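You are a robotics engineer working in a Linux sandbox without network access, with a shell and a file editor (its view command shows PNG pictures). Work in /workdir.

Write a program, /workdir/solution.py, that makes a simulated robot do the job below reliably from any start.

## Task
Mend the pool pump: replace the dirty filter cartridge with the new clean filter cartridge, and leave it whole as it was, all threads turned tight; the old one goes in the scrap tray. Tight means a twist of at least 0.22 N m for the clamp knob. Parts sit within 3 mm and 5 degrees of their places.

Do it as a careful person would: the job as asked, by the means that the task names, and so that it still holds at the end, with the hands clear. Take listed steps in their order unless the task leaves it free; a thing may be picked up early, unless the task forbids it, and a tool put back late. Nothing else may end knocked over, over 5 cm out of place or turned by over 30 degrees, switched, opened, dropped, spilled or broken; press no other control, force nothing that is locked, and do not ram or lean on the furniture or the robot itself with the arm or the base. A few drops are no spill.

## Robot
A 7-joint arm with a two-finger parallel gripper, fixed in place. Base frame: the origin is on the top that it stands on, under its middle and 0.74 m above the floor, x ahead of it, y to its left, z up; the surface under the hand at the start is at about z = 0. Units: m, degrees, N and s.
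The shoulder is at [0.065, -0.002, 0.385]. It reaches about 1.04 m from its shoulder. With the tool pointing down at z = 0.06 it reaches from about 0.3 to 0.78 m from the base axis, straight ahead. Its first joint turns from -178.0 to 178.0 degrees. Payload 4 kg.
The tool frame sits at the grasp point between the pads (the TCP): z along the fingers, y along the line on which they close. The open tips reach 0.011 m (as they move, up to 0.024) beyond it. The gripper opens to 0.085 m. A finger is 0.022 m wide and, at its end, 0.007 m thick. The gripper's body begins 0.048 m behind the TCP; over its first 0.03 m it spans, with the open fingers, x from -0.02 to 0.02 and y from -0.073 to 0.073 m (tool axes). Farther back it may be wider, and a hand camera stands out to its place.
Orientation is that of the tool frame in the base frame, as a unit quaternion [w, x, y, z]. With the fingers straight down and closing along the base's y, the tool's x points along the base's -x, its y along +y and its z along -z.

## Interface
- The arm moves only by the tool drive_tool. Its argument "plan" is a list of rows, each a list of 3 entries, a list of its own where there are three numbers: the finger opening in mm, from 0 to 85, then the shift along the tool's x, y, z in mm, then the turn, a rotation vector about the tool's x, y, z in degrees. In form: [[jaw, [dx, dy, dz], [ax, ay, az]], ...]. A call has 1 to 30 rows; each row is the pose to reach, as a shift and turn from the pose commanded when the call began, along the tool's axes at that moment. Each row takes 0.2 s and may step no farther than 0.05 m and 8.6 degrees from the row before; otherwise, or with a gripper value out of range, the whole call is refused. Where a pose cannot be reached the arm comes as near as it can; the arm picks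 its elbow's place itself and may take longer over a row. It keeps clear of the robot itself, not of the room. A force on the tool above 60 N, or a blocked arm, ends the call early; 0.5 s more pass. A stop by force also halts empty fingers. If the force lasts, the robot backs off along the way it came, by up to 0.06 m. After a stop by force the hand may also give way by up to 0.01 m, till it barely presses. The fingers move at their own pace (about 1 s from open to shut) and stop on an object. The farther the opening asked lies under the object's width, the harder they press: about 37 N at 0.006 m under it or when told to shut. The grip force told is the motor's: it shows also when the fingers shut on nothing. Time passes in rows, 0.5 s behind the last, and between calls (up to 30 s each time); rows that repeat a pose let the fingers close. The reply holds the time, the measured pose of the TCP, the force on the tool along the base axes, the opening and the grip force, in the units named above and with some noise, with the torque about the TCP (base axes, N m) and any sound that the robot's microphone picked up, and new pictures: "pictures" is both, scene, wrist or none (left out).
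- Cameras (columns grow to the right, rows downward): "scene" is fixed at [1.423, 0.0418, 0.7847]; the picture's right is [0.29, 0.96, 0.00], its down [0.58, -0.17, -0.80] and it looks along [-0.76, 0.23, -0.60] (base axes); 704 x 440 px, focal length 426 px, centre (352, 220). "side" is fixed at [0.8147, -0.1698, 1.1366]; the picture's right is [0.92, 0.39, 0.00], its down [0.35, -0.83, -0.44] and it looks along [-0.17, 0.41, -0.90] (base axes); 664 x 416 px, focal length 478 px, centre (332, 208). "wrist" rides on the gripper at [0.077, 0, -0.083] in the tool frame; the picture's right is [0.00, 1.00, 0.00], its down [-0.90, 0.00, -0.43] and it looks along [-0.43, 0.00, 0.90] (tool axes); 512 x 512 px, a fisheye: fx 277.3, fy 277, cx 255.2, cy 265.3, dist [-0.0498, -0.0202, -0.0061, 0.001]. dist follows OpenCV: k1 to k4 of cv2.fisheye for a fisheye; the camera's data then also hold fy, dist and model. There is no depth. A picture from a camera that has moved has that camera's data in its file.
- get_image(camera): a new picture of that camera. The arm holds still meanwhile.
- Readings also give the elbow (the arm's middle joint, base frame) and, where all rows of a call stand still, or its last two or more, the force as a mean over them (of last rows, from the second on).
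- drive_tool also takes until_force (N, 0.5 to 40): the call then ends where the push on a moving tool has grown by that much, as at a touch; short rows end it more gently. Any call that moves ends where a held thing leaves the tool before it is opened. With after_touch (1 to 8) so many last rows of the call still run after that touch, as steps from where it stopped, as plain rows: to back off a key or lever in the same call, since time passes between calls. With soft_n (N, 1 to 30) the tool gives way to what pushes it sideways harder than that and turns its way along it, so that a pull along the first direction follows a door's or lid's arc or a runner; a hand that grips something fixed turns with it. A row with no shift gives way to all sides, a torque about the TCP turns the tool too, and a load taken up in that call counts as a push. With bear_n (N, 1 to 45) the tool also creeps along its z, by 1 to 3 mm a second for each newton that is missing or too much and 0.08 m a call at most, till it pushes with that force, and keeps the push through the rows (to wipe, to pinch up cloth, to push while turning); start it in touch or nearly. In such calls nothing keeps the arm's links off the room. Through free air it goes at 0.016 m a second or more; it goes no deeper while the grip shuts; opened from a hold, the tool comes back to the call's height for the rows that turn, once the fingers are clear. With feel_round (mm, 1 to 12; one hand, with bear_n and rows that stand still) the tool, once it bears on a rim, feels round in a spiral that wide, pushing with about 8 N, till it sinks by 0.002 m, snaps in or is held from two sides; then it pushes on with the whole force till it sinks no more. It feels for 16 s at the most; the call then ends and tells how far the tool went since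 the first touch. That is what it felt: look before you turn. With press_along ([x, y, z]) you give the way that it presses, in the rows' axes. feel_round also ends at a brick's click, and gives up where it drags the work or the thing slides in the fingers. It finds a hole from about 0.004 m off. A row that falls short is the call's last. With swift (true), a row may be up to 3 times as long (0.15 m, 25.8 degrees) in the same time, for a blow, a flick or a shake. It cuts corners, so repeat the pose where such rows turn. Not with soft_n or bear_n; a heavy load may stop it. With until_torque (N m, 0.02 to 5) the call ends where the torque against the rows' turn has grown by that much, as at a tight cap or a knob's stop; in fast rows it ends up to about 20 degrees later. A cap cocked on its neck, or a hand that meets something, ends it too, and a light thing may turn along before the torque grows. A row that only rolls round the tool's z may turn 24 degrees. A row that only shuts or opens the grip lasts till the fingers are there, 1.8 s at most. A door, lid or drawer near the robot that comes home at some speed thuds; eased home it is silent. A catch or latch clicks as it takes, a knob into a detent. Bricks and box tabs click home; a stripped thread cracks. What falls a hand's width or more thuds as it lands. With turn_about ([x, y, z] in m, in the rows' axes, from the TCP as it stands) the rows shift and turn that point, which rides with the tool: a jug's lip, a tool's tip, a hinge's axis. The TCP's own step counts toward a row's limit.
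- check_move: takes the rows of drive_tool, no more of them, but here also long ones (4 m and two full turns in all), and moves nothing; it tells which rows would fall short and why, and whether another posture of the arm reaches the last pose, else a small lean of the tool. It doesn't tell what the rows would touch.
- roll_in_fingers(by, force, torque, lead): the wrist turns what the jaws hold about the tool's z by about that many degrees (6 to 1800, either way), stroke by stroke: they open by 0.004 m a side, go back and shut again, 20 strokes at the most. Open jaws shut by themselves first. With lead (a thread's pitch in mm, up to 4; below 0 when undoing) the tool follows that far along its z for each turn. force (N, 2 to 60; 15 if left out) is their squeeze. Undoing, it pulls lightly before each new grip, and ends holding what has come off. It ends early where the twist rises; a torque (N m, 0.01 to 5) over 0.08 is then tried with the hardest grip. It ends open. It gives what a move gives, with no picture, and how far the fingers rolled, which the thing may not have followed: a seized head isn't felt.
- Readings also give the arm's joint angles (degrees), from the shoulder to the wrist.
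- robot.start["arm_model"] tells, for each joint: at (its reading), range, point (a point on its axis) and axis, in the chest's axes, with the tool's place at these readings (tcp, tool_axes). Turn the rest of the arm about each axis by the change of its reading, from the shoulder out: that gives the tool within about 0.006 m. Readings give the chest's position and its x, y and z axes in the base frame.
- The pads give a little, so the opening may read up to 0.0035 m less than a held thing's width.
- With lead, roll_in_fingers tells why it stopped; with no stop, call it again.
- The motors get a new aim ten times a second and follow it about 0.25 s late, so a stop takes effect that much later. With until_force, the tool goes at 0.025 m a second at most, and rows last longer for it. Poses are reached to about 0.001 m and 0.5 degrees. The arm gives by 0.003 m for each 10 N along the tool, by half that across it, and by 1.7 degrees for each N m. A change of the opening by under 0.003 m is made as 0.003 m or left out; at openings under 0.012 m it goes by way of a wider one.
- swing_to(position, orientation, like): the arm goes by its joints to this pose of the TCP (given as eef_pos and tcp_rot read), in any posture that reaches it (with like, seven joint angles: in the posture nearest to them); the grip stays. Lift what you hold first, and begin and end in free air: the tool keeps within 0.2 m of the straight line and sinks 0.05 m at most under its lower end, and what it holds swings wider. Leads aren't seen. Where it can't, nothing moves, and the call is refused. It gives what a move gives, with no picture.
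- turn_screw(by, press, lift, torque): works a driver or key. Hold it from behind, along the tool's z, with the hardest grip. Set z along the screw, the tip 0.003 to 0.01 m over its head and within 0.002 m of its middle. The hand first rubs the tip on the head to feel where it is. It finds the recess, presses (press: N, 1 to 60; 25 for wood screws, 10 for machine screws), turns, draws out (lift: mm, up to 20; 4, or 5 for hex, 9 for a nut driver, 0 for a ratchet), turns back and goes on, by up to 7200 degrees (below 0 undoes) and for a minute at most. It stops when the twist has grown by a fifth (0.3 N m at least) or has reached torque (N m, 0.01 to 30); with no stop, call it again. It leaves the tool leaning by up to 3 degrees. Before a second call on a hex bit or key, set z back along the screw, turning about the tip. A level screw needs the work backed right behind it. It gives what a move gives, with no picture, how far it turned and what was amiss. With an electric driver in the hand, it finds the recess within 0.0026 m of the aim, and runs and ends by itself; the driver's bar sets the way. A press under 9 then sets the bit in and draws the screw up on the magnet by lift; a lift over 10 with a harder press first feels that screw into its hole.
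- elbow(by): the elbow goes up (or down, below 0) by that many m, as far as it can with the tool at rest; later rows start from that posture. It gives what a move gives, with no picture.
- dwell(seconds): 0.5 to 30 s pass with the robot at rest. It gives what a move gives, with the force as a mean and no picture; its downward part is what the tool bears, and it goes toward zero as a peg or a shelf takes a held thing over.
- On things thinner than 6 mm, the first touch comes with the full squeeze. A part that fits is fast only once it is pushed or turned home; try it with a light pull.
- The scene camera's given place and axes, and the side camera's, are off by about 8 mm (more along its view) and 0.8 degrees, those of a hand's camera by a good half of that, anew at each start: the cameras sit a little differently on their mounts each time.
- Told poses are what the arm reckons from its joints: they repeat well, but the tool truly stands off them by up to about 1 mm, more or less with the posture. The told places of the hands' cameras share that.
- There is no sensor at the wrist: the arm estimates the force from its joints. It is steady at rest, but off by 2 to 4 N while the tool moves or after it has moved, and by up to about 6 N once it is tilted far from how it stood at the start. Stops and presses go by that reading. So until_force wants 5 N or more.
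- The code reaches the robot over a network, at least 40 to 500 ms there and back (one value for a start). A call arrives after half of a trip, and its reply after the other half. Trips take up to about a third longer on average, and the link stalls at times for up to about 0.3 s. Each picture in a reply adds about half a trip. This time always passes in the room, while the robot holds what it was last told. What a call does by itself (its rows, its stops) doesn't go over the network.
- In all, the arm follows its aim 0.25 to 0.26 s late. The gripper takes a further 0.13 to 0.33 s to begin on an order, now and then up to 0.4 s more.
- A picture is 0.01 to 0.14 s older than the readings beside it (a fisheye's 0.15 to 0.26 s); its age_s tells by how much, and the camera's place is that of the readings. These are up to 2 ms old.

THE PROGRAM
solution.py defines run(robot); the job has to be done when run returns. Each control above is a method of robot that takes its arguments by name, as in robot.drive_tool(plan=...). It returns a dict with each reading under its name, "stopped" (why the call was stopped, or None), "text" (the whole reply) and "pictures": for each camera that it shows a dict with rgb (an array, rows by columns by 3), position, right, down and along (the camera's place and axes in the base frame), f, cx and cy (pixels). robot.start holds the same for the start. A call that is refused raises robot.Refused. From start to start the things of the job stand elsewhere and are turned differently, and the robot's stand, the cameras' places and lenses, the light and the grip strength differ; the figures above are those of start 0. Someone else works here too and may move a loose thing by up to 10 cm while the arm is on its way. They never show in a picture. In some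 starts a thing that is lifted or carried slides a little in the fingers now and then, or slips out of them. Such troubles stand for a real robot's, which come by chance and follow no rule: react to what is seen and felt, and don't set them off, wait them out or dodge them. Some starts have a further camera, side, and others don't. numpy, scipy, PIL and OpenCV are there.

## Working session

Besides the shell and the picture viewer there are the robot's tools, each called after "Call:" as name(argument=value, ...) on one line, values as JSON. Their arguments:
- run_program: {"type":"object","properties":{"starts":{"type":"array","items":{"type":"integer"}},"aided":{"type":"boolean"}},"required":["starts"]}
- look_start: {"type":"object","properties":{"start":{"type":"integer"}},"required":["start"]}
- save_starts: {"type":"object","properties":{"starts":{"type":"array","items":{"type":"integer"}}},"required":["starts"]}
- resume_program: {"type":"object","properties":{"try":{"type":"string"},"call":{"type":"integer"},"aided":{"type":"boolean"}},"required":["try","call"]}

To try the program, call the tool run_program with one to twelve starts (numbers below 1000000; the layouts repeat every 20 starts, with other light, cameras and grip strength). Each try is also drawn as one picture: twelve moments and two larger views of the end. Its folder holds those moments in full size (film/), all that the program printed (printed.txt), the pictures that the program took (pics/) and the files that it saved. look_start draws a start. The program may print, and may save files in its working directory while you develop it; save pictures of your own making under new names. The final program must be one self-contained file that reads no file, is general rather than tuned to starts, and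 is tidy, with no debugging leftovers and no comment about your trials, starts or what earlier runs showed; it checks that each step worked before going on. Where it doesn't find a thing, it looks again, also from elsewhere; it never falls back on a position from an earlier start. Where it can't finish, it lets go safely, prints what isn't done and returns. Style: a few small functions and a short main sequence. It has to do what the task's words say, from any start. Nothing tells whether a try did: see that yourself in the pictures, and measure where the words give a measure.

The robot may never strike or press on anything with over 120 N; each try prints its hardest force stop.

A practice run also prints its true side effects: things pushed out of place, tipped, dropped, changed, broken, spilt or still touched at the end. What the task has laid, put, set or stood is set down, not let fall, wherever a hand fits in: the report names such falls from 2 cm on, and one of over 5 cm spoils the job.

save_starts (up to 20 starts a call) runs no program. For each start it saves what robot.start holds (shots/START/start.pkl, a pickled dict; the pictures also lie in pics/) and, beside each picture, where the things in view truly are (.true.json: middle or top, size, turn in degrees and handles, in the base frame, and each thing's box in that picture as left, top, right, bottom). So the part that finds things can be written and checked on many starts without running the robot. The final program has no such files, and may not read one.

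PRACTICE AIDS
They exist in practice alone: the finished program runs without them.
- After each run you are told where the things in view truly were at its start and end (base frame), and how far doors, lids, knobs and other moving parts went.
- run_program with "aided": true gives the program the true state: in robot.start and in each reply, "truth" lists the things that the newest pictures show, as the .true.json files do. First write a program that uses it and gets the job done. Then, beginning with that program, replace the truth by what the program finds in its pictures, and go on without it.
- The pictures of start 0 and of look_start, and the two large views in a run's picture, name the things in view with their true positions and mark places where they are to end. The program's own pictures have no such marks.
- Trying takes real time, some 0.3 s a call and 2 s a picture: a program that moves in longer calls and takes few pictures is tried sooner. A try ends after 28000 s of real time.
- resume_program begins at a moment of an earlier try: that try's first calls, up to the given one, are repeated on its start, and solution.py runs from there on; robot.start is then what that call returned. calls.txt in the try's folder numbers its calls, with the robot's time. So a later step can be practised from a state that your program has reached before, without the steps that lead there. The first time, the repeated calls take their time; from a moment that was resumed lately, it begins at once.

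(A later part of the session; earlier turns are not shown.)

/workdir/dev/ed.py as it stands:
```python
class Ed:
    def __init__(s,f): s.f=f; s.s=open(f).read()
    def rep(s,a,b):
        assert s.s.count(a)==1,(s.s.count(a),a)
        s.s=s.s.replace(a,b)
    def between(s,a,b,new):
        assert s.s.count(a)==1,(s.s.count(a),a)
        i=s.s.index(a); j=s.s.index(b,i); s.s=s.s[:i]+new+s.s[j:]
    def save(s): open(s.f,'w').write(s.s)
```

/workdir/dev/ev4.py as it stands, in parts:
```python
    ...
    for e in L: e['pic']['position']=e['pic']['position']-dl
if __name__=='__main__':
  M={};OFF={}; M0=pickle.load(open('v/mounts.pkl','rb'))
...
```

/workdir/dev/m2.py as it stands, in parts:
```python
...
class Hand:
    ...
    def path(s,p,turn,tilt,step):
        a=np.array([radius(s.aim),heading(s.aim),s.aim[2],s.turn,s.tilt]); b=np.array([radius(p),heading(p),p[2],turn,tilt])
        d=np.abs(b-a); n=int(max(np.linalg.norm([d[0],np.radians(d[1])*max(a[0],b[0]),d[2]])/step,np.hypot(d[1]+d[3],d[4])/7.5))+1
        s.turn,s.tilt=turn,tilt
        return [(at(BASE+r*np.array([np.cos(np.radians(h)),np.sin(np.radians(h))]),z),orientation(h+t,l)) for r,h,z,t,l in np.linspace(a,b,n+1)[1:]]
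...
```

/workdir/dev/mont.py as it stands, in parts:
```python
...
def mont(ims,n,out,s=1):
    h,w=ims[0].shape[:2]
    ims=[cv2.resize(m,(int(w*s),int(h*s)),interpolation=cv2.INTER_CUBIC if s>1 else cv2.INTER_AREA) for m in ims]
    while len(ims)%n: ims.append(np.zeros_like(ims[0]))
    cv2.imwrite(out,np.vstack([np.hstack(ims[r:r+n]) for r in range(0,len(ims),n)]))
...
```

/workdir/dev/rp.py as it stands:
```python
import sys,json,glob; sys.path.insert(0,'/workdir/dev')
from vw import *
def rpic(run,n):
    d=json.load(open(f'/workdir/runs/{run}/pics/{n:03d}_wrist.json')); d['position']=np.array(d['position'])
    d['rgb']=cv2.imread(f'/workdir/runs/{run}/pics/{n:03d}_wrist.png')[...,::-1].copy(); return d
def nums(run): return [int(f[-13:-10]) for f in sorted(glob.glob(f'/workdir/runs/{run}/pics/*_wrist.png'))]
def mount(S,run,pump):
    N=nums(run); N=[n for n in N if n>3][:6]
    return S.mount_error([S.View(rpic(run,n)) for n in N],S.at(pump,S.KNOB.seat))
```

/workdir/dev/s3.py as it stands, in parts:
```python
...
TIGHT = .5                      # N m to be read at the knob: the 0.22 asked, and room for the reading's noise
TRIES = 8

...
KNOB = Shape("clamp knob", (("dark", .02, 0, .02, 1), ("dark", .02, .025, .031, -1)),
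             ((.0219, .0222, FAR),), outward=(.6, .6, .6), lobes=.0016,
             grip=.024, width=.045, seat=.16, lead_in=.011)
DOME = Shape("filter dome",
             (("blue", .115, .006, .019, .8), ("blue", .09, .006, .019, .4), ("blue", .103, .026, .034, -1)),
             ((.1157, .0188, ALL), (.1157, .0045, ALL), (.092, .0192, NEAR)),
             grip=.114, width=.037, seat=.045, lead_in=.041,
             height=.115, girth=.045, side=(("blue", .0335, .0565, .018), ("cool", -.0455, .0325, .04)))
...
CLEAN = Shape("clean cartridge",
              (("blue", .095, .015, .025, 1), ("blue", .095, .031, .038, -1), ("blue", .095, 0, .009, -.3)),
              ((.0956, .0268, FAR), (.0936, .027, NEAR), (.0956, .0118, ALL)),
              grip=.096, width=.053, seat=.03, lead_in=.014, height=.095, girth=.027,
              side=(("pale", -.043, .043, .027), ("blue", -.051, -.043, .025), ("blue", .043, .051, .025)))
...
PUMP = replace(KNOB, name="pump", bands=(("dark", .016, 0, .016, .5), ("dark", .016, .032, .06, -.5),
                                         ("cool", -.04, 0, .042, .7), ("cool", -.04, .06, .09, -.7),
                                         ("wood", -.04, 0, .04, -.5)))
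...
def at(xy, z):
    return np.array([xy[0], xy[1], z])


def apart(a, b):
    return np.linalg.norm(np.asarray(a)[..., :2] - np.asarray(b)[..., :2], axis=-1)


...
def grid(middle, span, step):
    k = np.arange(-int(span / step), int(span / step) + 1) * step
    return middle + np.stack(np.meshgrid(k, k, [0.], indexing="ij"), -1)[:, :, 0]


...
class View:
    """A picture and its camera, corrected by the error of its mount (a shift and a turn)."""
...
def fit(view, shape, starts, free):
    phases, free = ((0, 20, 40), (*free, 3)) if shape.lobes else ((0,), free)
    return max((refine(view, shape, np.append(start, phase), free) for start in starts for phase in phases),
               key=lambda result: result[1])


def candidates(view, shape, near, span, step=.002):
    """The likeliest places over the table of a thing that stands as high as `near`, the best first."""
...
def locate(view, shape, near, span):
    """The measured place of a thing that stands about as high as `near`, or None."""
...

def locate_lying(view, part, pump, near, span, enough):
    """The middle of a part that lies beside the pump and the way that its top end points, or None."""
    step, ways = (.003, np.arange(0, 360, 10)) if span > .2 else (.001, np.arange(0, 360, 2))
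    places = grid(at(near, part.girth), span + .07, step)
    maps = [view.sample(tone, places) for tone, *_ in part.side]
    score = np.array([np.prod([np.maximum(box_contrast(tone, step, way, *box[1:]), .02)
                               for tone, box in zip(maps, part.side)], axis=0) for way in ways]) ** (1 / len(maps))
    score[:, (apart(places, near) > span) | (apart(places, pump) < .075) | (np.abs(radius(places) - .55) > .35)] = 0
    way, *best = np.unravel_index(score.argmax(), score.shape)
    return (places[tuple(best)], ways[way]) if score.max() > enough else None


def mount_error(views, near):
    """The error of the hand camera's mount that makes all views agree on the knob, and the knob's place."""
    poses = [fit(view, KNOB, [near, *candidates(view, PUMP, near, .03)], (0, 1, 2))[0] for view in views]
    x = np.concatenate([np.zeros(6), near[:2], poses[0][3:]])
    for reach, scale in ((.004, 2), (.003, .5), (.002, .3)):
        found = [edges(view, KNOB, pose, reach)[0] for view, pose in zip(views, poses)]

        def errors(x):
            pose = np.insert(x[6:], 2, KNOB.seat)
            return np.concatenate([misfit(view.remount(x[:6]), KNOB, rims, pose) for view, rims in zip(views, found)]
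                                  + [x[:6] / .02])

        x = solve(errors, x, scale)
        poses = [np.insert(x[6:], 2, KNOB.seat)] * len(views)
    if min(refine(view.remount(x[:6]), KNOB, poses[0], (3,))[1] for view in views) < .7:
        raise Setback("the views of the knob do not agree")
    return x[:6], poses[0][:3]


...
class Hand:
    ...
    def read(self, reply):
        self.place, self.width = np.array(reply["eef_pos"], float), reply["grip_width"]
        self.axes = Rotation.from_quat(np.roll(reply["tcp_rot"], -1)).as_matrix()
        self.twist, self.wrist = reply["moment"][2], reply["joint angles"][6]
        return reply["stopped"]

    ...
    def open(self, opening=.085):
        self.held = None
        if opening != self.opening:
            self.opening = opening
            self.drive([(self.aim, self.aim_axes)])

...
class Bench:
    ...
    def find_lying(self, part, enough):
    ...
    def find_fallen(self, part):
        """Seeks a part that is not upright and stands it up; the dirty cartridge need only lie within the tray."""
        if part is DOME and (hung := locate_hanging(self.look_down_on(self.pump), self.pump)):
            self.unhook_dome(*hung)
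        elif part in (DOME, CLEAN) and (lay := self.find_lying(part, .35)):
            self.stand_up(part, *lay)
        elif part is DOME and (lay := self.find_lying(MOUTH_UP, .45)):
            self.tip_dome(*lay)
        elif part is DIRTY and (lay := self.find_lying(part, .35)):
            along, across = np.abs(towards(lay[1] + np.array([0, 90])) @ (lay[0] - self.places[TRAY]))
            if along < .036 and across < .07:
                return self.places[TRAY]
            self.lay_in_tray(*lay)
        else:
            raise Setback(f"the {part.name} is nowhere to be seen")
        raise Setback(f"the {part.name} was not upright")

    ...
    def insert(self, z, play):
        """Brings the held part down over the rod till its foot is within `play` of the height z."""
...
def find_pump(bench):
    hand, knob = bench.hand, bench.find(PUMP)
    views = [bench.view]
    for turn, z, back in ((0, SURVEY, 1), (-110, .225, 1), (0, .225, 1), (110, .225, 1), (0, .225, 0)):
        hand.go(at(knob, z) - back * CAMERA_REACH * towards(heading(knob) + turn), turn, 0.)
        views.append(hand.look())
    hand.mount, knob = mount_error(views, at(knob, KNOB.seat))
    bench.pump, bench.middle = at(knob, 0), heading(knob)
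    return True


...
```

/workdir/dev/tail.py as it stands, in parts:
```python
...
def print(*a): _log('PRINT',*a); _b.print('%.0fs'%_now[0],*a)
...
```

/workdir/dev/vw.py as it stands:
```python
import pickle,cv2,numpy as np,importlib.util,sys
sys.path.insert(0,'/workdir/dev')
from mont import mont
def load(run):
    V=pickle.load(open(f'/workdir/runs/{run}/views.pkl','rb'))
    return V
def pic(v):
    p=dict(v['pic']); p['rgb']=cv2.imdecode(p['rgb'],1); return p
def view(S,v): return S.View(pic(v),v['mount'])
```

```bash
cd /workdir && for f in runs/0[234]*/trace.txt; do awk -v f=$f '/open  0.053 /{t=$1; a=1; s=""; next} a&&/open  0.022/{s=s" grip "$(NF-2)} a&&/STOP/{print f, t, s, substr($0,8,60), $(NF-5),$(NF-4),$(NF-3); a=0}' $f; done | cut -c1-190; echo; grep -l "slipped" runs/*/printed.txt | while read f; do echo $f $(grep -c slipped $f); done | tr '\n' ';'
```

```text
runs/022_start0/trace.txt 492.5  grip 38.0 STOP stopped in row 12: the force on the tool changed by as  [0.1103, 0.4547, 0.1194]
runs/022_start1/trace.txt 464.9  STOP stopped in row 7: the arm was blocked (forearm on somet [0.4328, 0.266, 0.0456]
runs/022_start1/trace.txt 601.3  grip 37.1 STOP stopped in row 12: the force on the tool changed by as  [0.4023, -0.3739, 0.115]
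runs/022_start13/trace.txt 537.7  grip 35.6 STOP stopped in row 12: the force on the tool changed by as  [0.0339, 0.4991, 0.1179]
runs/022_start17/trace.txt 462.0  grip 37.1 STOP stopped in row 12: the force on the tool changed by as  [0.1508, 0.5042, 0.116]
runs/022_start22/trace.txt 658.9  grip 36.7 STOP stopped in row 12: the force on the tool changed by as  [0.5365, -0.4192, 0.1149]
runs/022_start3/trace.txt 543.0  grip 36.3 STOP stopped in row 12: the force on the tool changed by as  [0.3653, 0.2825, 0.1184]
runs/022_start9/trace.txt 382.8  grip 36.0 STOP stopped in row 6: the force on the tool changed by as m [0.0444, 0.3607, 0.1401]
runs/023_start2/trace.txt 626.8  grip 37.2 STOP stopped in row 12: the force on the tool changed by as  [0.5479, -0.4181, 0.1159]
runs/023_start4/trace.txt 638.3  grip 37.3 STOP stopped in row 12: the force on the tool changed by as  [0.3212, -0.2342, 0.1165]
runs/024_start10/trace.txt 717.2  grip 38.1 STOP stopped in row 11: the force on the tool changed by as  [0.3188, 0.2475, 0.1196]
runs/024_start5/trace.txt 508.5  grip 35.6 STOP stopped in row 9: the force on the tool changed by as m [0.5919, 0.0851, 0.1265]
runs/025_start12/trace.txt 557.7  grip 37.1 STOP stopped in row 10: the force on the tool changed by as  [0.4226, -0.3637, 0.123]
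runs/025_start15/trace.txt 577.8  grip 37.2 STOP stopped in row 12: the force on the tool changed by as  [0.0549, 0.3607, 0.1187]
runs/025_start16/trace.txt 700.6  grip 37.2 STOP stopped in row 12: the force on the tool changed by as  [0.0551, 0.3607, 0.1163]
runs/025_start19/trace.txt 570.2  grip 37.6 STOP stopped in row 12: the force on the tool changed by as  [0.5461, -0.416, 0.1183]
runs/025_start3/trace.txt 733.7  grip 36.6 STOP stopped in row 12: the force on the tool changed by as  [0.3656, 0.282, 0.115]
runs/025_start9/trace.txt 682.5  grip 35.5 STOP stopped in row 11: the force on the tool changed by as  [0.054, 0.3499, 0.1192]
runs/029_start17/trace.txt 423.8  grip 36.0 STOP stopped in row 12: the force on the tool changed by as  [0.3197, 0.5253, 0.1164]
runs/030_start8/trace.txt 482.7  grip 37.3 STOP stopped in row 8: the force on the tool changed by as m [0.4093, 0.0449, 0.1334]
runs/034_start61/trace.txt 1357.1  grip 36.7 STOP stopped in row 12: the force on the tool changed by as  [0.3517, -0.2343, 0.1157]
runs/035_start6/trace.txt 536.6  grip 37.1 STOP stopped in row 12: the force on the tool changed by as  [0.056, 0.3593, 0.1165]
runs/036_start12/trace.txt 1465.3  grip 37.1 STOP stopped in row 12: the force on the tool changed by as  [0.4122, 0.0758, 0.116]
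runs/036_start2/trace.txt 680.0  grip 37.2 STOP stopped in row 12: the force on the tool changed by as  [0.5474, -0.4179, 0.1163]
runs/044_start80/trace.txt 487.6  grip 37.2 STOP stopped in row 4: the held thing left the tool; the com [0.3694, 0.4729, 0.1344]
runs/044_start80/trace.txt 562.9  grip 37.2 STOP stopped in row 11: the force on the tool changed by as  [0.4099, 0.0434, 0.1197]
runs/048_start61/trace.txt 1223.8  grip 36.7 STOP stopped in row 11: the force on the tool changed by as  [0.3525, -0.2424, 0.1182]
runs/049_start12/trace.txt 1204.8  grip 36.7 STOP stopped in row 5: the held thing left the tool; the com [0.4127, 0.0169, 0.1599]

runs/010_start27/printed.txt 2;runs/010_start31/printed.txt 1;runs/012_start35/printed.txt 1;runs/012_start36/printed.txt 1;runs/012_start40/printed.txt 1;runs/013_start10/printed.txt 2;runs/014_start13/printed.txt 1;runs/015_start22/printed.txt 1;runs/017_start13/printed.txt 2;runs/022_start13/printed.txt 1;runs/022_start22/printed.txt 1;runs/024_start12/printed.txt 2;runs/024_start9/printed.txt 2;runs/025_start19/printed.txt 1;runs/026_start58/printed.txt 1;runs/026_start61/printed.txt 1;runs/028_start13/printed.txt 1;runs/028_start61/printed.txt 4;runs/028_start9/printed.txt 1;runs/036_start12/printed.txt 1;runs/036_start14/printed.txt 1;runs/036_start5/printed.txt 3;runs/041_start68/printed.txt 1;runs/043_start77/printed.txt 1;runs/043_start78/printed.txt 1;runs/043_start80/printed.txt 1;runs/043_start83/printed.txt 2;runs/043_start85/printed.txt 1;runs/044_start80/printed.txt 1;runs/049_start12/printed.txt 1;
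```

```bash
cd /workdir && python - <<'E'
import sys; sys.path.insert(0,'dev')
from rp import *
import s3 as S
run='043_start76'
N=[n for n in nums(run) if n>3][:18]
ims=[]
for n in N[:12]:
    m=rpic(run,n)['rgb'][...,::-1].copy(); cv2.putText(m,str(n),(5,20),0,.7,(0,255,0),2); ims.append(m)
mont(ims,6,'v/m.jpg',.6)
for k in range(3):
    V=[S.View(rpic(run,n)) for n in N[6*k:6*k+6]]
    print(N[6*k:6*k+6],[ (v.eye*1e3).round(0).tolist() for v in V])
    print([ (lambda r:((r[0][:3]*1e3).round(1).tolist(),round(r[1],2)))(S.fit(v,S.KNOB,[S.at((.275,.5),.16)],(0,1,2))) for v in V])
E
```

```text
[6, 10, 13, 17, 21, 25] [[267.0, 489.0, 395.0], [275.0, 504.0, 483.0], [278.0, 508.0, 483.0], [283.0, 516.0, 308.0], [278.0, 509.0, 307.0], [279.0, 518.0, 308.0]]
[([269.7, 497.1, 172.8], np.float64(0.36)), ([273.6, 499.0, 185.8], np.float64(0.31)), ([272.8, 499.5, 173.7], np.float64(0.36)), ([278.2, 498.3, 155.6], np.float64(0.31)), ([274.1, 497.3, 158.3], np.float64(0.25)), ([268.6, 502.0, 172.6], np.float64(0.96))]
[29, 37, 40, 44, 48, 52] [[308.0, 579.0, 307.0], [276.0, 503.0, 395.0], [279.0, 508.0, 483.0], [285.0, 517.0, 308.0], [279.0, 508.0, 308.0], [280.0, 518.0, 308.0]]
[([277.6, 509.3, 171.5], np.float64(1.0)), ([273.5, 500.4, 173.2], np.float64(0.36)), ([272.6, 499.5, 173.6], np.float64(0.35)), ([281.8, 498.5, 171.7], np.float64(0.99)), ([273.9, 501.5, 160.2], np.float64(0.25)), ([275.6, 501.0, 163.2], np.float64(0.36))]
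[56, 64, 67, 71, 75, 79] [[309.0, 578.0, 307.0], [276.0, 504.0, 395.0], [277.0, 508.0, 482.0], [284.0, 516.0, 308.0], [278.0, 508.0, 308.0], [280.0, 518.0, 308.0]]
[([277.7, 509.0, 171.4], np.float64(0.98)), ([273.4, 501.1, 175.4], np.float64(0.35)), ([272.6, 499.3, 173.9], np.float64(0.34)), ([278.6, 501.2, 161.4], np.float64(0.34)), ([273.7, 501.2, 160.8], np.float64(0.32)), ([276.0, 500.9, 161.6], np.float64(0.36))]
```

View /workdir/v/m.jpg

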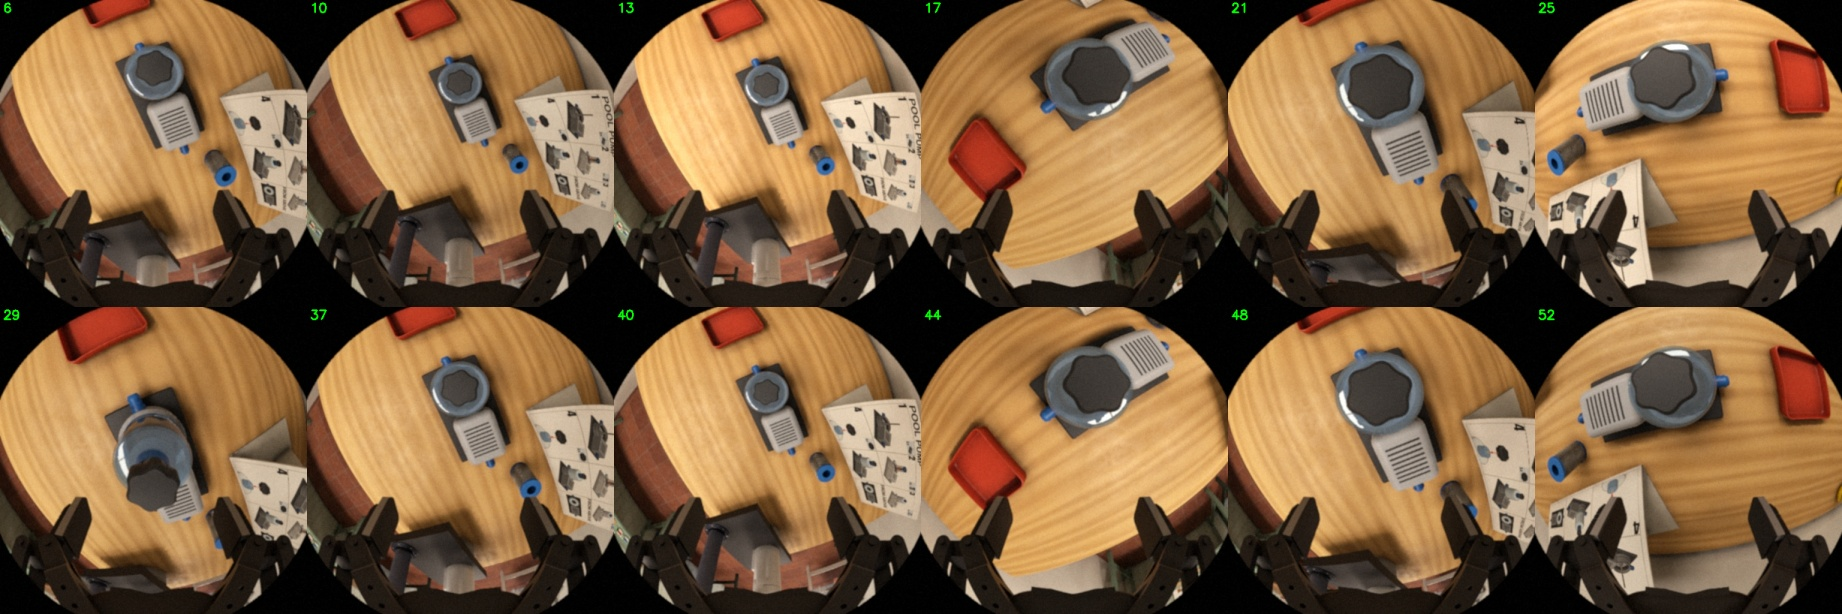

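```bash
cd /workdir && python - <<'E'
import sys; sys.path.insert(0,'dev')
from rp import *
import s3 as S
np.set_printoptions(linewidth=200,precision=1,suppress=True)
run='043_start76'
N=[n for n in nums(run) if n>3][:24]; print(N)
for G in ([10,13,17,21,25,29],[37,40,44,48,52,56],[64,67,71,75,79,83]):
    V=[S.View(rpic(run,n)) for n in G]
    near=S.at((V[3].eye[0],V[3].eye[1]),.16)
    print(G,near*1e3)
    for v in V:
        c=list(S.candidates(v,S.PUMP,near,.03))
        p,s=S.fit(v,S.KNOB,[near,*c],(0,1,2)); print('   ',[x[:2]*1e3 for x in c],p[:3]*1e3,p[3].round(0),round(s,2))
    try: m,k=S.mount_error(V,near); print('ok',m*1e3,k*1e3)
    except S.Setback as e: print(e)
E
```

```text
[6, 10, 13, 17, 21, 25, 29, 37, 40, 44, 48, 52, 56, 64, 67, 71, 75, 79, 83, 88, 142, 150, 155, 158]
[10, 13, 17, 21, 25, 29] [277.7 508.6 160. ]
    [array([279.7, 512.6])] [277.3 510.2 172.8] -0.0 0.99
    [array([279.7, 512.6])] [277.4 510.4 172.2] 0.0 1.0
    [array([285.7, 502.6])] [285.4 503.6 162.7] 30.0 0.38
    [array([281.7, 514.6])] [277.4 508.9 172. ] 0.0 0.97
    [array([271.7, 508.6])] [271.5 509.7 167.4] 32.0 0.4
    [array([279.7, 502.6])] [277.6 509.3 171.4] 1.0 0.98
the views of the knob do not agree
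[37, 40, 44, 48, 52, 56] [278.6 508.  160. ]
    [array([280.6, 514. ])] [277.3 509.7 172.5] 0.0 1.0
    [array([278.6, 512. ])] [277.4 510.3 172.5] 0.0 1.0
    [array([284.6, 504. ])] [285.5 504.4 166.3] 36.0 0.38
    [array([282.6, 512. ])] [277.5 508.9 172.2] 0.0 0.97
    [array([272.6, 508. ])] [276.5 510.8 161.4] -4.0 0.35
    [array([278.6, 502. ])] [277.7 509.  171.4] 61.0 0.98
the views of the knob do not agree
[64, 67, 71, 75, 79, 83] [277.8 508.4 160. ]
    [array([279.8, 514.4])] [277.6 509.5 172.6] 60.0 1.0
    [array([279.8, 512.4])] [277.2 510.4 172.5] 61.0 1.0
    [array([285.8, 504.4])] [285.5 504.6 162.2] 33.0 0.4
    [array([281.8, 512.4])] [277.6 509.  172.2] 0.0 0.97
    [array([271.8, 508.4])] [277.2 511.3 160.2] -6.0 0.35
    [array([279.8, 502.4])] [275.5 498.5 158.2] 1.0 0.56
the views of the knob do not agree
```

```bash
cd /workdir && nproc && python - <<'E'
import sys; sys.path.insert(0,'dev')
from ed import Ed
e=Ed('dev/s3.py')
e.rep('''    poses = [fit(view, KNOB, [near, *candidates(view, PUMP, near, .03)], (0, 1, 2))[0] for view in views]
''','''    poses = [fit(view, KNOB, grid(near, .019, .006).reshape(-1, 3), (0, 1, 2))[0] for view in views]
''')
e.rep('mount_error(views, at(knob, KNOB.seat))','mount_error(views, knob)')
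e.save()
E
cat > dev/ev8.py <<'E'
import sys,time,os; sys.path.insert(0,'/workdir/dev')
os.environ['OMP_NUM_THREADS']='1'; os.environ['OPENBLAS_NUM_THREADS']='1'
from rp import *
import s3 as S, s3_backup4 as O
from multiprocessing import Pool
np.set_printoptions(linewidth=200,precision=1,suppress=True)
def one(run):
    N=[n for n in nums(run) if n>3][:12]
    P=[rpic(run,n) for n in N]
    i=next(k for k,p in enumerate(P) if p['position'][2]<.33)-2
    P=P[i:i+6]; V=[S.View(p) for p in P]
    near=S.at(V[3].eye,.16); near=S.locate(V[0],S.PUMP,near,.05)
    if near is None: return run,'no near'
    out=[run,near*1e3]
    for M,n in ((O,S.at(near,.16)),(S,near)):
        V=[M.View(p) for p in P]; t=time.process_time()
        try: m,k=M.mount_error(V,n); out+=[m*1e3,k[:2]*1e3,'%.1fs'%(time.process_time()-t)]
        except M.Setback as e: out.append('FAIL')
    return out
runs=[r.split('/')[-1] for r in sorted(glob.glob('/workdir/runs/04[13]_*')+glob.glob('/workdir/runs/026_*'))]
with Pool(4) as p:
    for o in p.imap(one,runs): print(*o,flush=True)
E
timeout 560 python dev/ev8.py
```

```text
2
026_start50 [231.4 479.8 160. ] [ -3.1   2.5  -0.4   8.  -10.5   1. ] [229.3 476.7] 0.6s [ -3.    2.5  -0.4   7.9 -10.3   1. ] [229.3 476.7] 13.9s
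026_start51 [475.7 -89.5 153.8] [-1.3  1.8 -6.4 -2.1 -2.1 -1.5] [477.5 -89.1] 0.6s [-1.3  1.8 -6.4 -2.1 -1.9 -1.7] [477.5 -89.1] 14.2s
026_start52 [ 516.2 -121.6  160. ] [ 1.3  0.7  2.2 11.3 -8.5  6.9] [ 511.7 -122.7] 0.6s [ 1.3  0.7  2.2 11.3 -8.5  6.8] [ 511.7 -122.7] 13.5s
026_start53 [276.2 501.6 160. ] [ 0.6  0.8  1.7 -1.8  1.4 -0.3] [275.9 500.4] 0.6s [ 0.7  0.8  1.8 -1.9  1.5 -0.4] [275.9 500.4] 13.9s
026_start54 [ 512.3 -121.5  153.1] [ 2.   0.9 -7.5  8.3 -6.1  4. ] [ 511.9 -124.3] 0.5s [ 2.   0.9 -7.5  8.3 -6.1  4. ] [ 511.9 -124.3] 14.5s
026_start55 [274.9 500.4 160. ] [ 0.4 -0.8 -0.2  7.6 -1.8 -3.2] [275.6 499.2] 0.5s [ 0.4 -0.8 -0.2  7.6 -1.7 -3.3] [275.5 499.2] 14.7s
026_start56 [274.  503.  151.8] [ 0.8  4.8 -6.9 -1.  -1.9 -0. ] [274.7 501.4] 0.6s [ 0.8  4.8 -6.9 -0.9 -2.  -0.1] [274.7 501.4] 14.6s
026_start57 [398.3 275.8 160. ] [ 2.   1.3 -1.8  2.5  4.   2.4] [398.1 274.6] 0.6s [ 2.   1.3 -1.8  2.5  4.   2.4] [398.1 274.6] 14.9s
026_start58 [ 539.8 -154.8  160. ] [-0.  -4.9 -7.2 -3.7 -4.4 -1.8] [ 547.5 -158.2] 0.5s [-0.  -4.9 -7.2 -3.6 -4.5 -1.6] [ 547.5 -158.2] 14.5s
026_start59 [480.5 -84.6 164.9] [ 3.3  0.6  5.3  2.4 -3.1  0.4] [476.6 -87.6] 0.6s [ 3.3  0.6  5.3  2.4 -3.2  0.5] [476.5 -87.6] 15.0s
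026_start60 [498.5 274.6 164.7] [ 0.3 -3.6  3.1  2.2 -3.  -5.3] [500.3 274.2] 0.6s [ 0.3 -3.6  3.1  2.1 -2.9 -5.3] [500.4 274.2] 15.2s
026_start61 [ 513.7 -127.4  160. ] [-1.9  3.  -0.8  6.4  9.3 -0.4] [ 511.2 -122.9] 0.6s [-1.9  3.1 -0.8  6.4  9.4 -0.4] [ 511.2 -122.9] 15.2s
041_start62 [476.6 -90.2 160. ] [-0.7 -2.8 -1.2  3.5  6.2  3.5] [479.1 -88.2] 0.6s [-0.7 -2.8 -1.2  3.6  6.4  3.2] [479.1 -88.2] 14.2s
041_start63 [271.4 520.9 160. ] [-0.9  4.5  9.6 -2.9 -5.1  9.9] [265.9 512.4] 0.7s [-0.9  4.5  9.6 -3.  -5.1  9.8] [265.9 512.4] 14.1s
041_start64 [ 509.1 -123.3  160. ] [-1.   1.8 -5.6 -4.2 -5.5  4.4] [ 512.4 -124.4] 0.7s [-1.   1.9 -5.5 -4.3 -5.4  4.2] [ 512.4 -124.4] 14.5s
041_start65 [ 509.6 -118.2  160. ] [ 3.6 -1.  -4.6 -7.2 -8.9  1. ] [ 513.1 -124.4] 0.6s [ 3.6 -1.  -4.6 -7.2 -8.7  0.8] [ 513.1 -124.4] 13.9s
041_start66 [278.7 499.4 160. ] [-2.3  1.3  1.2  3.5  4.3 -7.6] [275.6 498.2] 0.6s [-2.3  1.4  1.2  3.5  4.3 -7.6] [275.6 498.2] 14.3s
041_start67 [497.9 275.7 160. ] [-0.1  0.2 -5.2  6.1 -3.1 -6.5] [498.8 275.2] 0.7s [-0.1  0.2 -5.2  6.1 -3.1 -6.5] [498.8 275.2] 14.3s
041_start68 [494.5 275.4 148.6] [  2.8   1.8 -12.1  -4.8  -6.    8.4] [500.5 275.4] 0.7s [  2.8   1.8 -12.2  -4.9  -6.    8.3] [500.5 275.4] 13.7s
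041_start69 [275.3 495.2 160. ] [-2.5 -0.1 -5.6 -3.5 -1.4 -7. ] [275.4 499.2] 0.6s [-2.5 -0.1 -5.6 -3.5 -1.3 -7.1] [275.4 499.2] 14.0s
041_start70 [232.  477.4 160. ] [-0.6  0.7 -0.8  6.4  8.1 -2. ] [229.9 476.7] 0.5s [-0.6  0.7 -0.8  6.4  8.1 -1.9] [229.9 476.7] 13.3s
041_start71 [477.  -89.7 160. ] [-0.8  1.3 -3.   1.5 -1.6  1.6] [476.8 -88.9] 0.5s [-0.8  1.3 -3.   1.5 -1.6  1.6] [476.8 -88.9] 12.7s
041_start72 [ 509.8 -121.3  160. ] [-0.4 -0.2 -3.1 -6.   0.6 -8.8] [ 512.5 -122.5] 0.5s [-0.4 -0.2 -3.1 -6.2  0.6 -8.7] [ 512.5 -122.5] 13.0s
041_start73 [271.2 498.5 160. ] [ 2.4 -3.  -3.3 -1.4 -3.9 -3. ] [276.1 500.7] 0.6s [ 2.4 -3.1 -3.3 -1.4 -3.8 -3.1] [276.1 500.7] 13.5s
043_start74 [ 520.  -123.2  166.5] [  1.5   2.7   7.7   2.6  -3.3 -13.8] [ 513.1 -124.6] 0.6s [  1.5   2.7   7.7   2.6  -3.2 -13.8] [ 513.1 -124.6] 13.9s
043_start75 [277.2 504.1 160. ] [-1.5  5.5 -0.6  2.1 -2.8 -3.6] [274.6 499.9] 0.5s [-1.5  5.5 -0.6  2.2 -3.1 -3.2] [274.6 499.9] 13.4s
043_start76 [277.3 510.1 172.6] [ 0.5  0.5 13.3  8.3 -3.  -2.5] [275.5 501.8] 0.5s [ 0.5  0.5 13.3  8.4 -3.2 -2.2] [275.5 501.8] 14.2s
043_start77 [399.7 273.2 154.5] [-0.9  2.5 -6.   0.  -2.8  4.6] [399.6 274.1] 0.5s [-0.9  2.5 -6.  -0.  -2.8  4.5] [399.6 274.1] 13.6s
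043_start78 [ 548.7 -160.5  160. ] [ 0.8  3.5 -2.9  0.4  1.6  5.7] [ 547.4 -159.7] 0.6s [ 0.8  3.5 -2.9  0.5  1.6  5.8] [ 547.4 -159.7] 14.2s
043_start79 [472.8 -88.1 160. ] [-2.8 -2.  -8.5  4.  -6.8  1.6] [477.1 -89.2] 0.7s [-2.8 -2.  -8.5  4.  -6.9  1.6] [477.1 -89.2] 15.0s
043_start80 [495.6 278.9 160. ] [ 5.1  0.2 -4.8  6.2 -4.8 -4.5] [499.7 273.9] 0.6s [ 5.2  0.2 -4.8  6.2 -4.7 -4.6] [499.7 273.9] 15.4s
043_start81 [ 510.4 -122.5  150.8] [  1.7   0.4 -10.5   2.8   2.5  -0.2] [ 513.5 -124.5] 0.6s [  1.7   0.3 -10.5   2.8   2.6  -0.2] [ 513.5 -124.5] 15.2s
043_start82 [474.7 -92.  160. ] [-1.7  0.1 -4.7  2.8  0.6 15.5] [477.1 -89. ] 0.7s [-1.7  0.1 -4.7  2.7  0.7 15.4] [477.1 -89. ] 14.1s
043_start83 [264.  513.1 160. ] [-1.4 -1.4  1.6  1.4 -5.4 -3.9] [264.2 513.1] 0.5s [-1.4 -1.4  1.6  1.3 -5.6 -3.8] [264.2 513.1] 13.4s
043_start84 [ 510.1 -122.8  147.6] [ -0.5   4.1 -12.7  -0.4  -3.4   1.6] [ 511.9 -123.6] 0.6s [ -0.5   4.1 -12.7  -0.3  -3.4   1.6] [ 511.9 -123.6] 14.0s
043_start85 [ 512.6 -119.9  160. ] [ 1.9 -4.4  1.8  7.5 -7.9 -2.7] [ 513.2 -124. ] 0.5s [ 1.9 -4.4  1.8  7.4 -7.9 -2.8] [ 513.2 -124. ] 13.3s
```

```bash
cd /workdir && sed -i 's/grid(near, .019, .006)/grid(near, .013, .006)/' dev/s3.py && python - <<'E'
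import sys,time; sys.path.insert(0,'dev')
from rp import *
import s3 as S, s3_backup4 as O
np.set_printoptions(linewidth=200,precision=1,suppress=True)
rng=np.random.default_rng(0)
def trial(run,G):
    P=[rpic(run,n) for n in G]
    near=S.locate(S.View(P[0]),S.PUMP,S.at(P[3]['position'],.16),.05)
    r=[]
    for _ in range(4):
        n=near+rng.normal(0,.0015,3)*(1,1,0)
        for M,nn in((O,S.at(n,.16)),(S,n)):
            try: m,k=M.mount_error([M.View(p) for p in P],nn); r.append('%.1f,%.1f'%tuple(k[:2]*1e3))
            except M.Setback: r.append('FAIL')
    print(run,'old',r[::2],'new',r[1::2],flush=True)
for G in ([10,13,17,21,25,29],[37,40,44,48,52,56],[64,67,71,75,79,83]): trial('043_start76',G)
for run in('041_start63','043_start74','043_start82','043_start84','043_start80','041_start68'):
    N=[n for n in nums(run) if n>3][:12]; i=next(k for k,n in enumerate(N) if rpic(run,n)['position'][2]<.33)-2
    trial(run,N[i:i+6])
E
```

```text
043_start76 old ['FAIL', 'FAIL', 'FAIL', 'FAIL'] new ['275.5,501.8', '275.5,501.8', '275.5,501.8', '275.5,501.8']
043_start76 old ['FAIL', 'FAIL', 'FAIL', 'FAIL'] new ['275.5,501.9', '275.5,501.9', '275.5,501.9', '275.5,501.9']
043_start76 old ['FAIL', 'FAIL', 'FAIL', 'FAIL'] new ['275.7,501.9', '275.7,501.9', '275.7,501.9', '275.7,501.9']
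041_start63 old ['265.9,512.4', '265.9,512.4', '265.9,512.4', '265.9,512.4'] new ['265.9,512.4', '265.9,512.4', '265.9,512.4', '265.9,512.4']
043_start74 old ['513.1,-124.6', '513.1,-124.6', '513.1,-124.6', '513.1,-124.6'] new ['513.1,-124.6', '513.1,-124.6', '513.1,-124.6', '513.1,-124.6']
043_start82 old ['477.1,-89.0', '477.1,-89.0', '477.1,-89.0', '477.1,-89.0'] new ['477.1,-89.0', '477.1,-89.0', '477.1,-89.0', '477.1,-89.0']
043_start84 old ['511.9,-123.6', '511.9,-123.6', '511.9,-123.6', '511.9,-123.6'] new ['511.9,-123.6', '511.9,-123.6', '511.9,-123.6', '511.9,-123.6']
043_start80 old ['499.7,273.9', '499.7,273.9', '499.7,273.9', '499.7,273.9'] new ['499.7,273.9', '499.7,273.9', '499.7,273.9', '499.7,273.9']
041_start68 old ['500.5,275.4', '500.5,275.4', '500.5,275.4', '500.5,275.4'] new ['500.5,275.4', '500.5,275.4', '500.5,275.4', '500.5,275.4']
```

```bash
cd /workdir && cat > dev/ev9.py <<'E'
import sys,re,glob; sys.path.insert(0,'/workdir/dev')
from rp import *
import s3 as S, inspect
src=inspect.getsource(S.locate_lying).replace("return (places[tuple(best)], ways[way]) if score.max() > enough else None","return places[tuple(best)], ways[way], score.max()").replace('def locate_lying','def ll')
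exec(src,S.__dict__)
def both(v,pump,near): return ' | '.join('%s way %3d %.2f'%((r[0][:2]*1e3).round(0),r[1],r[2]) for r in (S.ll(v,p,pump,near,.04,0) for p in (S.DOME,S.MOUTH_UP)))
if __name__=='__main__':
  for f in sorted(glob.glob('/workdir/runs/0[234]*/trace.txt')):
    run=f.split('/')[-2]; L=open(f).read().split('\n'); V=None
    for i,l in enumerate(L):
        m=re.search(r'find_lying  filter dome (\S+)  -> \(\[\s*(\S+)\s+(\S+)',l)
        if m:
            k=re.search(r'locate_lying v(\d+) filter dome \[\s*(\S+)\s+(\S+)',L[i-1])
            if not k: continue
            V=V or load(run)
            print(run,'UP ' if m[1]=='0.45' else 'lie',both(view(S,V[int(k[1])]),np.array([float(k[2]),float(k[3]),0])/1e3,np.array([float(m[2]),float(m[3]),0])/1e3),flush=True)
  run='043_start80'; m=np.array([5.16,.21,-4.84,6.29,-4.65,-4.6])/1e3
  for n in nums(run)[-12:]:
    v=S.View(rpic(run,n),m)
    if S.apart(v.eye,(.39,.24))<.05: print(n,both(v,np.array([.4997,.2739,0]),np.array([.395,.24,0])))
E
timeout 570 python dev/ev9.py
```

```text
029_start17 lie [295. 355.] way 286 0.65 | [300. 347.] way 290 0.52
029_start17 UP  [366. 684.] way 172 0.14 | [330. 673.] way  68 0.56
029_start17 UP  [366. 684.] way 172 0.14 | [330. 673.] way  68 0.56
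029_start17 UP  [366. 685.] way 176 0.13 | [330. 673.] way  68 0.56
029_start17 UP  [366. 688.] way 180 0.13 | [330. 673.] way  68 0.55
029_start17 UP  [368. 685.] way 176 0.13 | [330. 673.] way  68 0.55
029_start17 UP  [366. 683.] way 172 0.14 | [330. 673.] way  68 0.56
029_start17 UP  [368. 685.] way 176 0.13 | [330. 673.] way  68 0.55
029_start17 UP  [366. 683.] way 170 0.13 | [330. 673.] way  68 0.55
029_start17 UP  [368. 685.] way 174 0.14 | [330. 673.] way  68 0.56
029_start17 UP  [366. 684.] way 172 0.14 | [330. 673.] way  68 0.56
029_start17 UP  [368. 685.] way 176 0.14 | [330. 673.] way  68 0.56
029_start17 UP  [368. 685.] way 174 0.13 | [330. 673.] way  68 0.56
029_start17 UP  [368. 685.] way 176 0.13 | [330. 673.] way  66 0.55
029_start17 UP  [368. 685.] way 176 0.13 | [330. 673.] way  68 0.55
029_start17 UP  [368. 685.] way 176 0.14 | [330. 673.] way  68 0.56
029_start17 UP  [366. 683.] way 170 0.14 | [330. 673.] way  68 0.56
029_start17 UP  [368. 685.] way 176 0.14 | [330. 673.] way  68 0.56
029_start17 UP  [368. 685.] way 176 0.13 | [330. 673.] way  68 0.55
029_start17 UP  [368. 685.] way 174 0.14 | [330. 673.] way  68 0.56
029_start8 lie [598. 475.] way  18 0.45 | [608. 481.] way  22 0.57
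029_start8 lie [598. 475.] way  18 0.47 | [608. 481.] way  22 0.58
029_start8 lie [598. 475.] way  18 0.47 | [608. 481.] way  22 0.58
029_start8 lie [598. 475.] way  18 0.47 | [608. 481.] way  22 0.57
029_start8 lie [598. 475.] way  18 0.46 | [608. 481.] way  22 0.57
029_start8 lie [598. 475.] way  18 0.49 | [608. 481.] way  22 0.58
029_start8 lie [598. 475.] way  18 0.48 | [608. 481.] way  22 0.58
029_start8 lie [598. 475.] way  18 0.45 | [608. 481.] way  22 0.57
029_start8 lie [598. 475.] way  18 0.47 | [608. 481.] way  22 0.57
029_start8 lie [598. 475.] way  18 0.49 | [608. 481.] way  22 0.57
029_start8 lie [598. 475.] way  18 0.46 | [608. 481.] way  22 0.57
029_start8 lie [598. 475.] way  18 0.46 | [608. 481.] way  22 0.57
029_start8 lie [598. 475.] way  18 0.51 | [608. 481.] way  20 0.58
029_start8 lie [598. 475.] way  18 0.43 | [608. 481.] way  22 0.57
029_start8 lie [598. 475.] way  18 0.49 | [608. 481.] way  22 0.58
029_start8 lie [598. 475.] way  18 0.49 | [608. 481.] way  22 0.58
029_start8 lie [598. 475.] way  18 0.49 | [608. 481.] way  22 0.58
029_start8 lie [598. 475.] way  18 0.46 | [608. 481.] way  22 0.58
029_start8 lie [598. 475.] way  18 0.50 | [608. 481.] way  22 0.58
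029_start8 lie [598. 475.] way  18 0.48 | [608. 481.] way  22 0.58
029_start8 lie [598. 475.] way  18 0.49 | [608. 481.] way  22 0.58
030_start8 lie [600. 475.] way  18 0.49 | [610. 480.] way  20 0.58
031_start17 UP  [330. 652.] way  84 0.16 | [327. 672.] way  68 0.57
031_start17 UP  [327. 653.] way  78 0.17 | [327. 672.] way  68 0.57
031_start17 UP  [332. 653.] way  88 0.16 | [327. 672.] way  68 0.57
031_start17 UP  [326. 653.] way  78 0.17 | [327. 672.] way  68 0.57
031_start17 UP  [365. 684.] way 172 0.16 | [328. 672.] way  68 0.57
032_start17 UP  [330. 652.] way  84 0.19 | [327. 672.] way  68 0.57
032_start17 UP  [330. 653.] way  84 0.16 | [327. 672.] way  68 0.57
032_start17 UP  [327. 653.] way  78 0.19 | [327. 672.] way  68 0.56
032_start17 UP  [331. 653.] way  86 0.16 | [327. 672.] way  68 0.57
032_start17 UP  [330. 653.] way  84 0.16 | [327. 672.] way  68 0.57
033_start17 UP  [329. 653.] way  82 0.17 | [327. 672.] way  68 0.56
033_start17 UP  [365. 684.] way 172 0.15 | [327. 672.] way  68 0.57
033_start17 UP  [365. 684.] way 174 0.16 | [327. 672.] way  68 0.57
033_start17 UP  [331. 653.] way  86 0.15 | [327. 673.] way  68 0.57
033_start17 UP  [327. 654.] way  78 0.16 | [327. 672.] way  68 0.56
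034_start61 UP  [ 196. -251.] way 236 0.22 | [ 195. -255.] way 230 0.67
034_start61 lie [ 225. -216.] way 228 0.68 | [ 221. -225.] way 234 0.51
035_start6 lie [662. 555.] way 168 0.65 | [653. 553.] way 172 0.50
036_start12 UP  [657. 219.] way 256 0.09 | [663. 236.] way 280 0.65
036_start12 lie [495. 244.] way 284 0.61 | [495. 234.] way 278 0.52
036_start12 lie [543.  20.] way 106 0.56 | [538.  30.] way 110 0.54
036_start2 lie [505. 235.] way 344 0.64 | [514. 232.] way 342 0.55
044_start80 UP  [405. 268.] way 166 0.32 | [379. 271.] way 160 0.62
044_start80 lie [402. 193.] way 150 0.68 | [431. 187.] way 236 0.48
044_start80 lie [427. 460.] way 164 0.66 | [417. 460.] way 168 0.54
045_start80 UP  [405. 269.] way 168 0.33 | [378. 271.] way 162 0.65
046_start80 UP  [411. 245.] way 190 0.35 | [384. 242.] way 188 0.65
047_start80 UP  [410. 245.] way 190 0.36 | [384. 241.] way 188 0.66
047_start80 UP  [384. 270.] way  10 0.12 | [360. 276.] way 230 0.64
048_start61 UP  [ 193. -255.] way 238 0.20 | [ 191. -260.] way 230 0.68
048_start61 lie [ 214. -225.] way 232 0.67 | [ 210. -236.] way 236 0.53
049_start12 UP  [644. 200.] way  44 0.10 | [665. 234.] way 278 0.62
049_start12 lie [646. 285.] way 292 0.51 | [653. 276.] way 294 0.54
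969 [410. 246.] way 196 0.48 | [389. 232.] way 174 0.56
978 [410. 242.] way 192 0.41 | [391. 235.] way 182 0.59
991 [412. 245.] way 194 0.36 | [386. 241.] way 206 0.61
994 [412. 246.] way 194 0.37 | [386. 241.] way 206 0.62
```

```bash
cd /workdir && cat runs/029_start17/printed.txt | cut -c1-200 | head -12; cat runs/033_start17/printed.txt | cut -c1-200; grep "  go\|STOP\|tip_dome" runs/033_start17/trace.txt | head -12 | cut -c1-200;  python - <<'E'
import sys,re,glob; sys.path.insert(0,'/workdir/dev')
from ev9 import *
for f in sorted(glob.glob('/workdir/runs/0[234]*/trace.txt')):
    run=f.split('/')[-2]; L=open(f).read().split('\n'); V=None; c=0
    for i,l in enumerate(L):
        m=re.search(r'find_lying  clean cartridge (\S+)  -> \(\[\s*(\S+)\s+(\S+)',l)
        if m and c<2:
            k=re.search(r'locate_lying v(\d+) clean cartridge \[\s*(\S+)\s+(\S+)',L[i-1])
            if not k: continue
            V=V or load(run); c+=1
            print(run,'%.2f'%S.ll(view(S,V[int(k[1])]),S.CLEAN,np.array([float(k[2]),float(k[3]),0])/1e3,np.array([float(m[2]),float(m[3]),0])/1e3,.04,0)[2],end='; ')
V=load('033_start17'); L=open('/workdir/runs/033_start17/trace.txt').read().split('\n')
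i=next(i for i,l in enumerate(L) if 'find_lying  filter dome 0.45  -> (' in l); n=int(re.search(r'v(\d+)',L[i-1])[1])
cv2.imwrite('v/m.jpg',cv2.resize(pic(V[n])['rgb'][...,::-1],(900,900)))
E
```

```text
315s Setback: TEST drop filter dome v 0.015 tilt 8 pump [400.3 274.9   0. ] {'centre': [0.294, 0.355, 0.045], 'tilt': 90}.
440s Setback: the filter dome was not upright.
475s Setback: row 1 steps farther than a row can; nothing moved.
616s Setback: the arm did not get where it was sent.
764s Setback: the arm did not get where it was sent.
764s While freeing the hand: the arm did not get where it was sent.
905s Setback: the arm did not get where it was sent.
1050s Setback: the arm did not get where it was sent.
1190s Setback: the arm did not get where it was sent.
1335s Setback: the arm did not get where it was sent.
1469s Setback: the arm did not get where it was sent.
1604s Setback: the arm did not get where it was sent.
626s Setback: the fingers met something on the way to the filter dome.
775s Setback: the fingers met something on the way to the filter dome.
925s Setback: the fingers met something on the way to the filter dome.
1078s Setback: the arm did not get where it was sent.
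1229s Setback: the fingers met something on the way to the filter dome.
1238s False {'centre': [0.332, 0.672, 0.054], 'tilt': 134}
end 1240s feels 0
 622.8   go [245.  464.5 312. ] turn 170 tilt -21 cant 0 err [-0.5 -0.5 -0.3] [37.1, 25.9, -47.0, 105.7, 40.0, 41.8, 133.4] w 40.1
 625.0   go [343.7 712.2 312. ] turn 171 tilt -21 cant 0 err [ -4.7 -10.3   0.5] [57.9, 58.6, -41.2, 40.7, 42.4, 70.6, 154.9] w 39.4
 626.0 STOP stopped in row 2: the force on the tool changed by as much as was aske [0.3389, 0.7023, 0.3118] [0.0, -1.9, 3.0]
 626.0   go [343.7 712.2 176. ] turn 172 tilt -21 cant 0 err [ -4.8  -9.9 135.8] [57.5, 58.6, -41.5, 40.9, 42.1, 70.3, 155.6] w 40.1
 771.9   go [245.  464.5 312. ] turn 170 tilt -21 cant 0 err [-0.2  0.2  0.8] [36.8, 26.0, -47.9, 105.9, 41.5, 42.1, 131.8] w 40.1
 774.3   go [343.7 712.2 312. ] turn 171 tilt -21 cant 0 err [ -3.8 -10.2   1.9] [57.4, 58.8, -43.0, 40.9, 44.4, 70.8, 154.0] w 39.4
 775.4 STOP stopped in row 3: the force on the tool changed by as much as was aske [0.3397, 0.7018, 0.3127] [1.1, -2.0, 3.0]
 775.4   go [343.7 712.2 176. ] turn 172 tilt -21 cant 0 err [ -4.  -10.4 136.7] [56.7, 58.3, -43.2, 42.6, 44.2, 69.3, 154.0] w 40.5
 921.6   go [245.  464.5 312. ] turn 170 tilt -21 cant 0 err [-0.  -0.2 -0.7] [36.1, 26.5, -48.9, 105.9, 42.2, 42.4, 131.8] w 40.1
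 923.7   go [343.7 712.2 312. ] turn 172 tilt -21 cant 0 err [ -4.7 -10.1  -0.1] [57.4, 59.1, -43.6, 40.9, 45.1, 71.1, 154.1] w 39.4
 924.9 STOP stopped in row 3: the force on the tool changed by as much as was aske [0.3378, 0.7027, 0.3106] [1.7, -1.9, 3.1]
 924.9   go [343.7 712.2 176. ] turn 172 tilt -21 cant 0 err [ -5.9  -9.5 134.6] [56.5, 58.7, -44.1, 42.7, 44.7, 69.3, 154.1] w 40.5
036_start0 0.59; 036_start0 0.61; 036_start10 0.67; 036_start12 0.66; 036_start2 0.67; 036_start5 0.61; 036_start7 0.53; 039_start10 0.68; 040_start0 0.60; 
```

View /workdir/v/m.jpg

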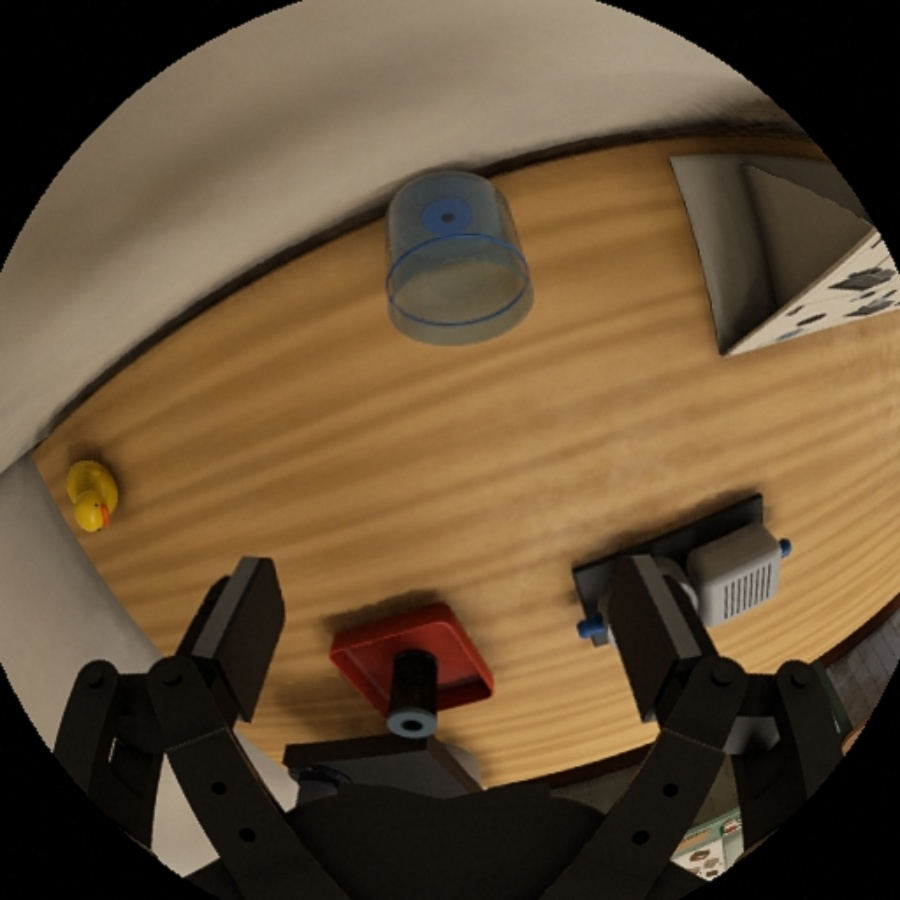

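```bash
cd /workdir && python - <<'E'
import sys; sys.path.insert(0,'dev')
from ed import Ed
e=Ed('dev/s3.py')
e.rep("elif part in (DOME, CLEAN) and (lay := self.find_lying(part, .35)):","elif part in (DOME, CLEAN) and (lay := self.find_lying(part, .4)):")
e.rep("TRIES = 8","TRIES = 12")
e.save()
E
grep -n swing_to runs/033_start17/calls.txt | head -6 | tr '\n' ' '; head -2 runs/033_start17/trace.txt; tail -3 runs/033_start17/solution.py | cut -c1-200
sed -i 's/^_S={80:/_S={17:([-.2,-.6,2,4.8,-.6,-3.4],[400.4,274.9,0]),80:/' dev/h12.py
(cat dev/s3.py dev/tail.py dev/h12.py; echo "_WHICH=17; _ROUNDS=3") > solution.py; grep -n swing_to runs/029_start17/calls.txt | head -6 | tr '\n' ' '
```

```text
196:196 315.2 s swing_to 200:200 316.9 s swing_to 295:295 445.4 s swing_to 317:317 484.4 s swing_to 320:320 486.0 s swing_to 427:427 635.5 s swing_to  484.4 open   -> None w 85.3 Mz -0.07
 486.0 ==== STEP <lambda>
    b=Bench(robot); m,p=_S[_WHICH]; b.hand.mount=np.array(m)/1e3; b.pump=np.array(p)/1e3; b.middle=heading(b.pump); b.free_hand()
    print(succeeds(lambda b:fit_part(b,DOME),b),_truth(b,'filter dome')); b.free_hand()
_WHICH=3
196:196 315.2 s swing_to 200:200 316.9 s swing_to 295:295 445.4 s swing_to 317:317 484.5 s swing_to 418:418 622.1 s swing_to 525:525 768.7 s swing_to 
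```

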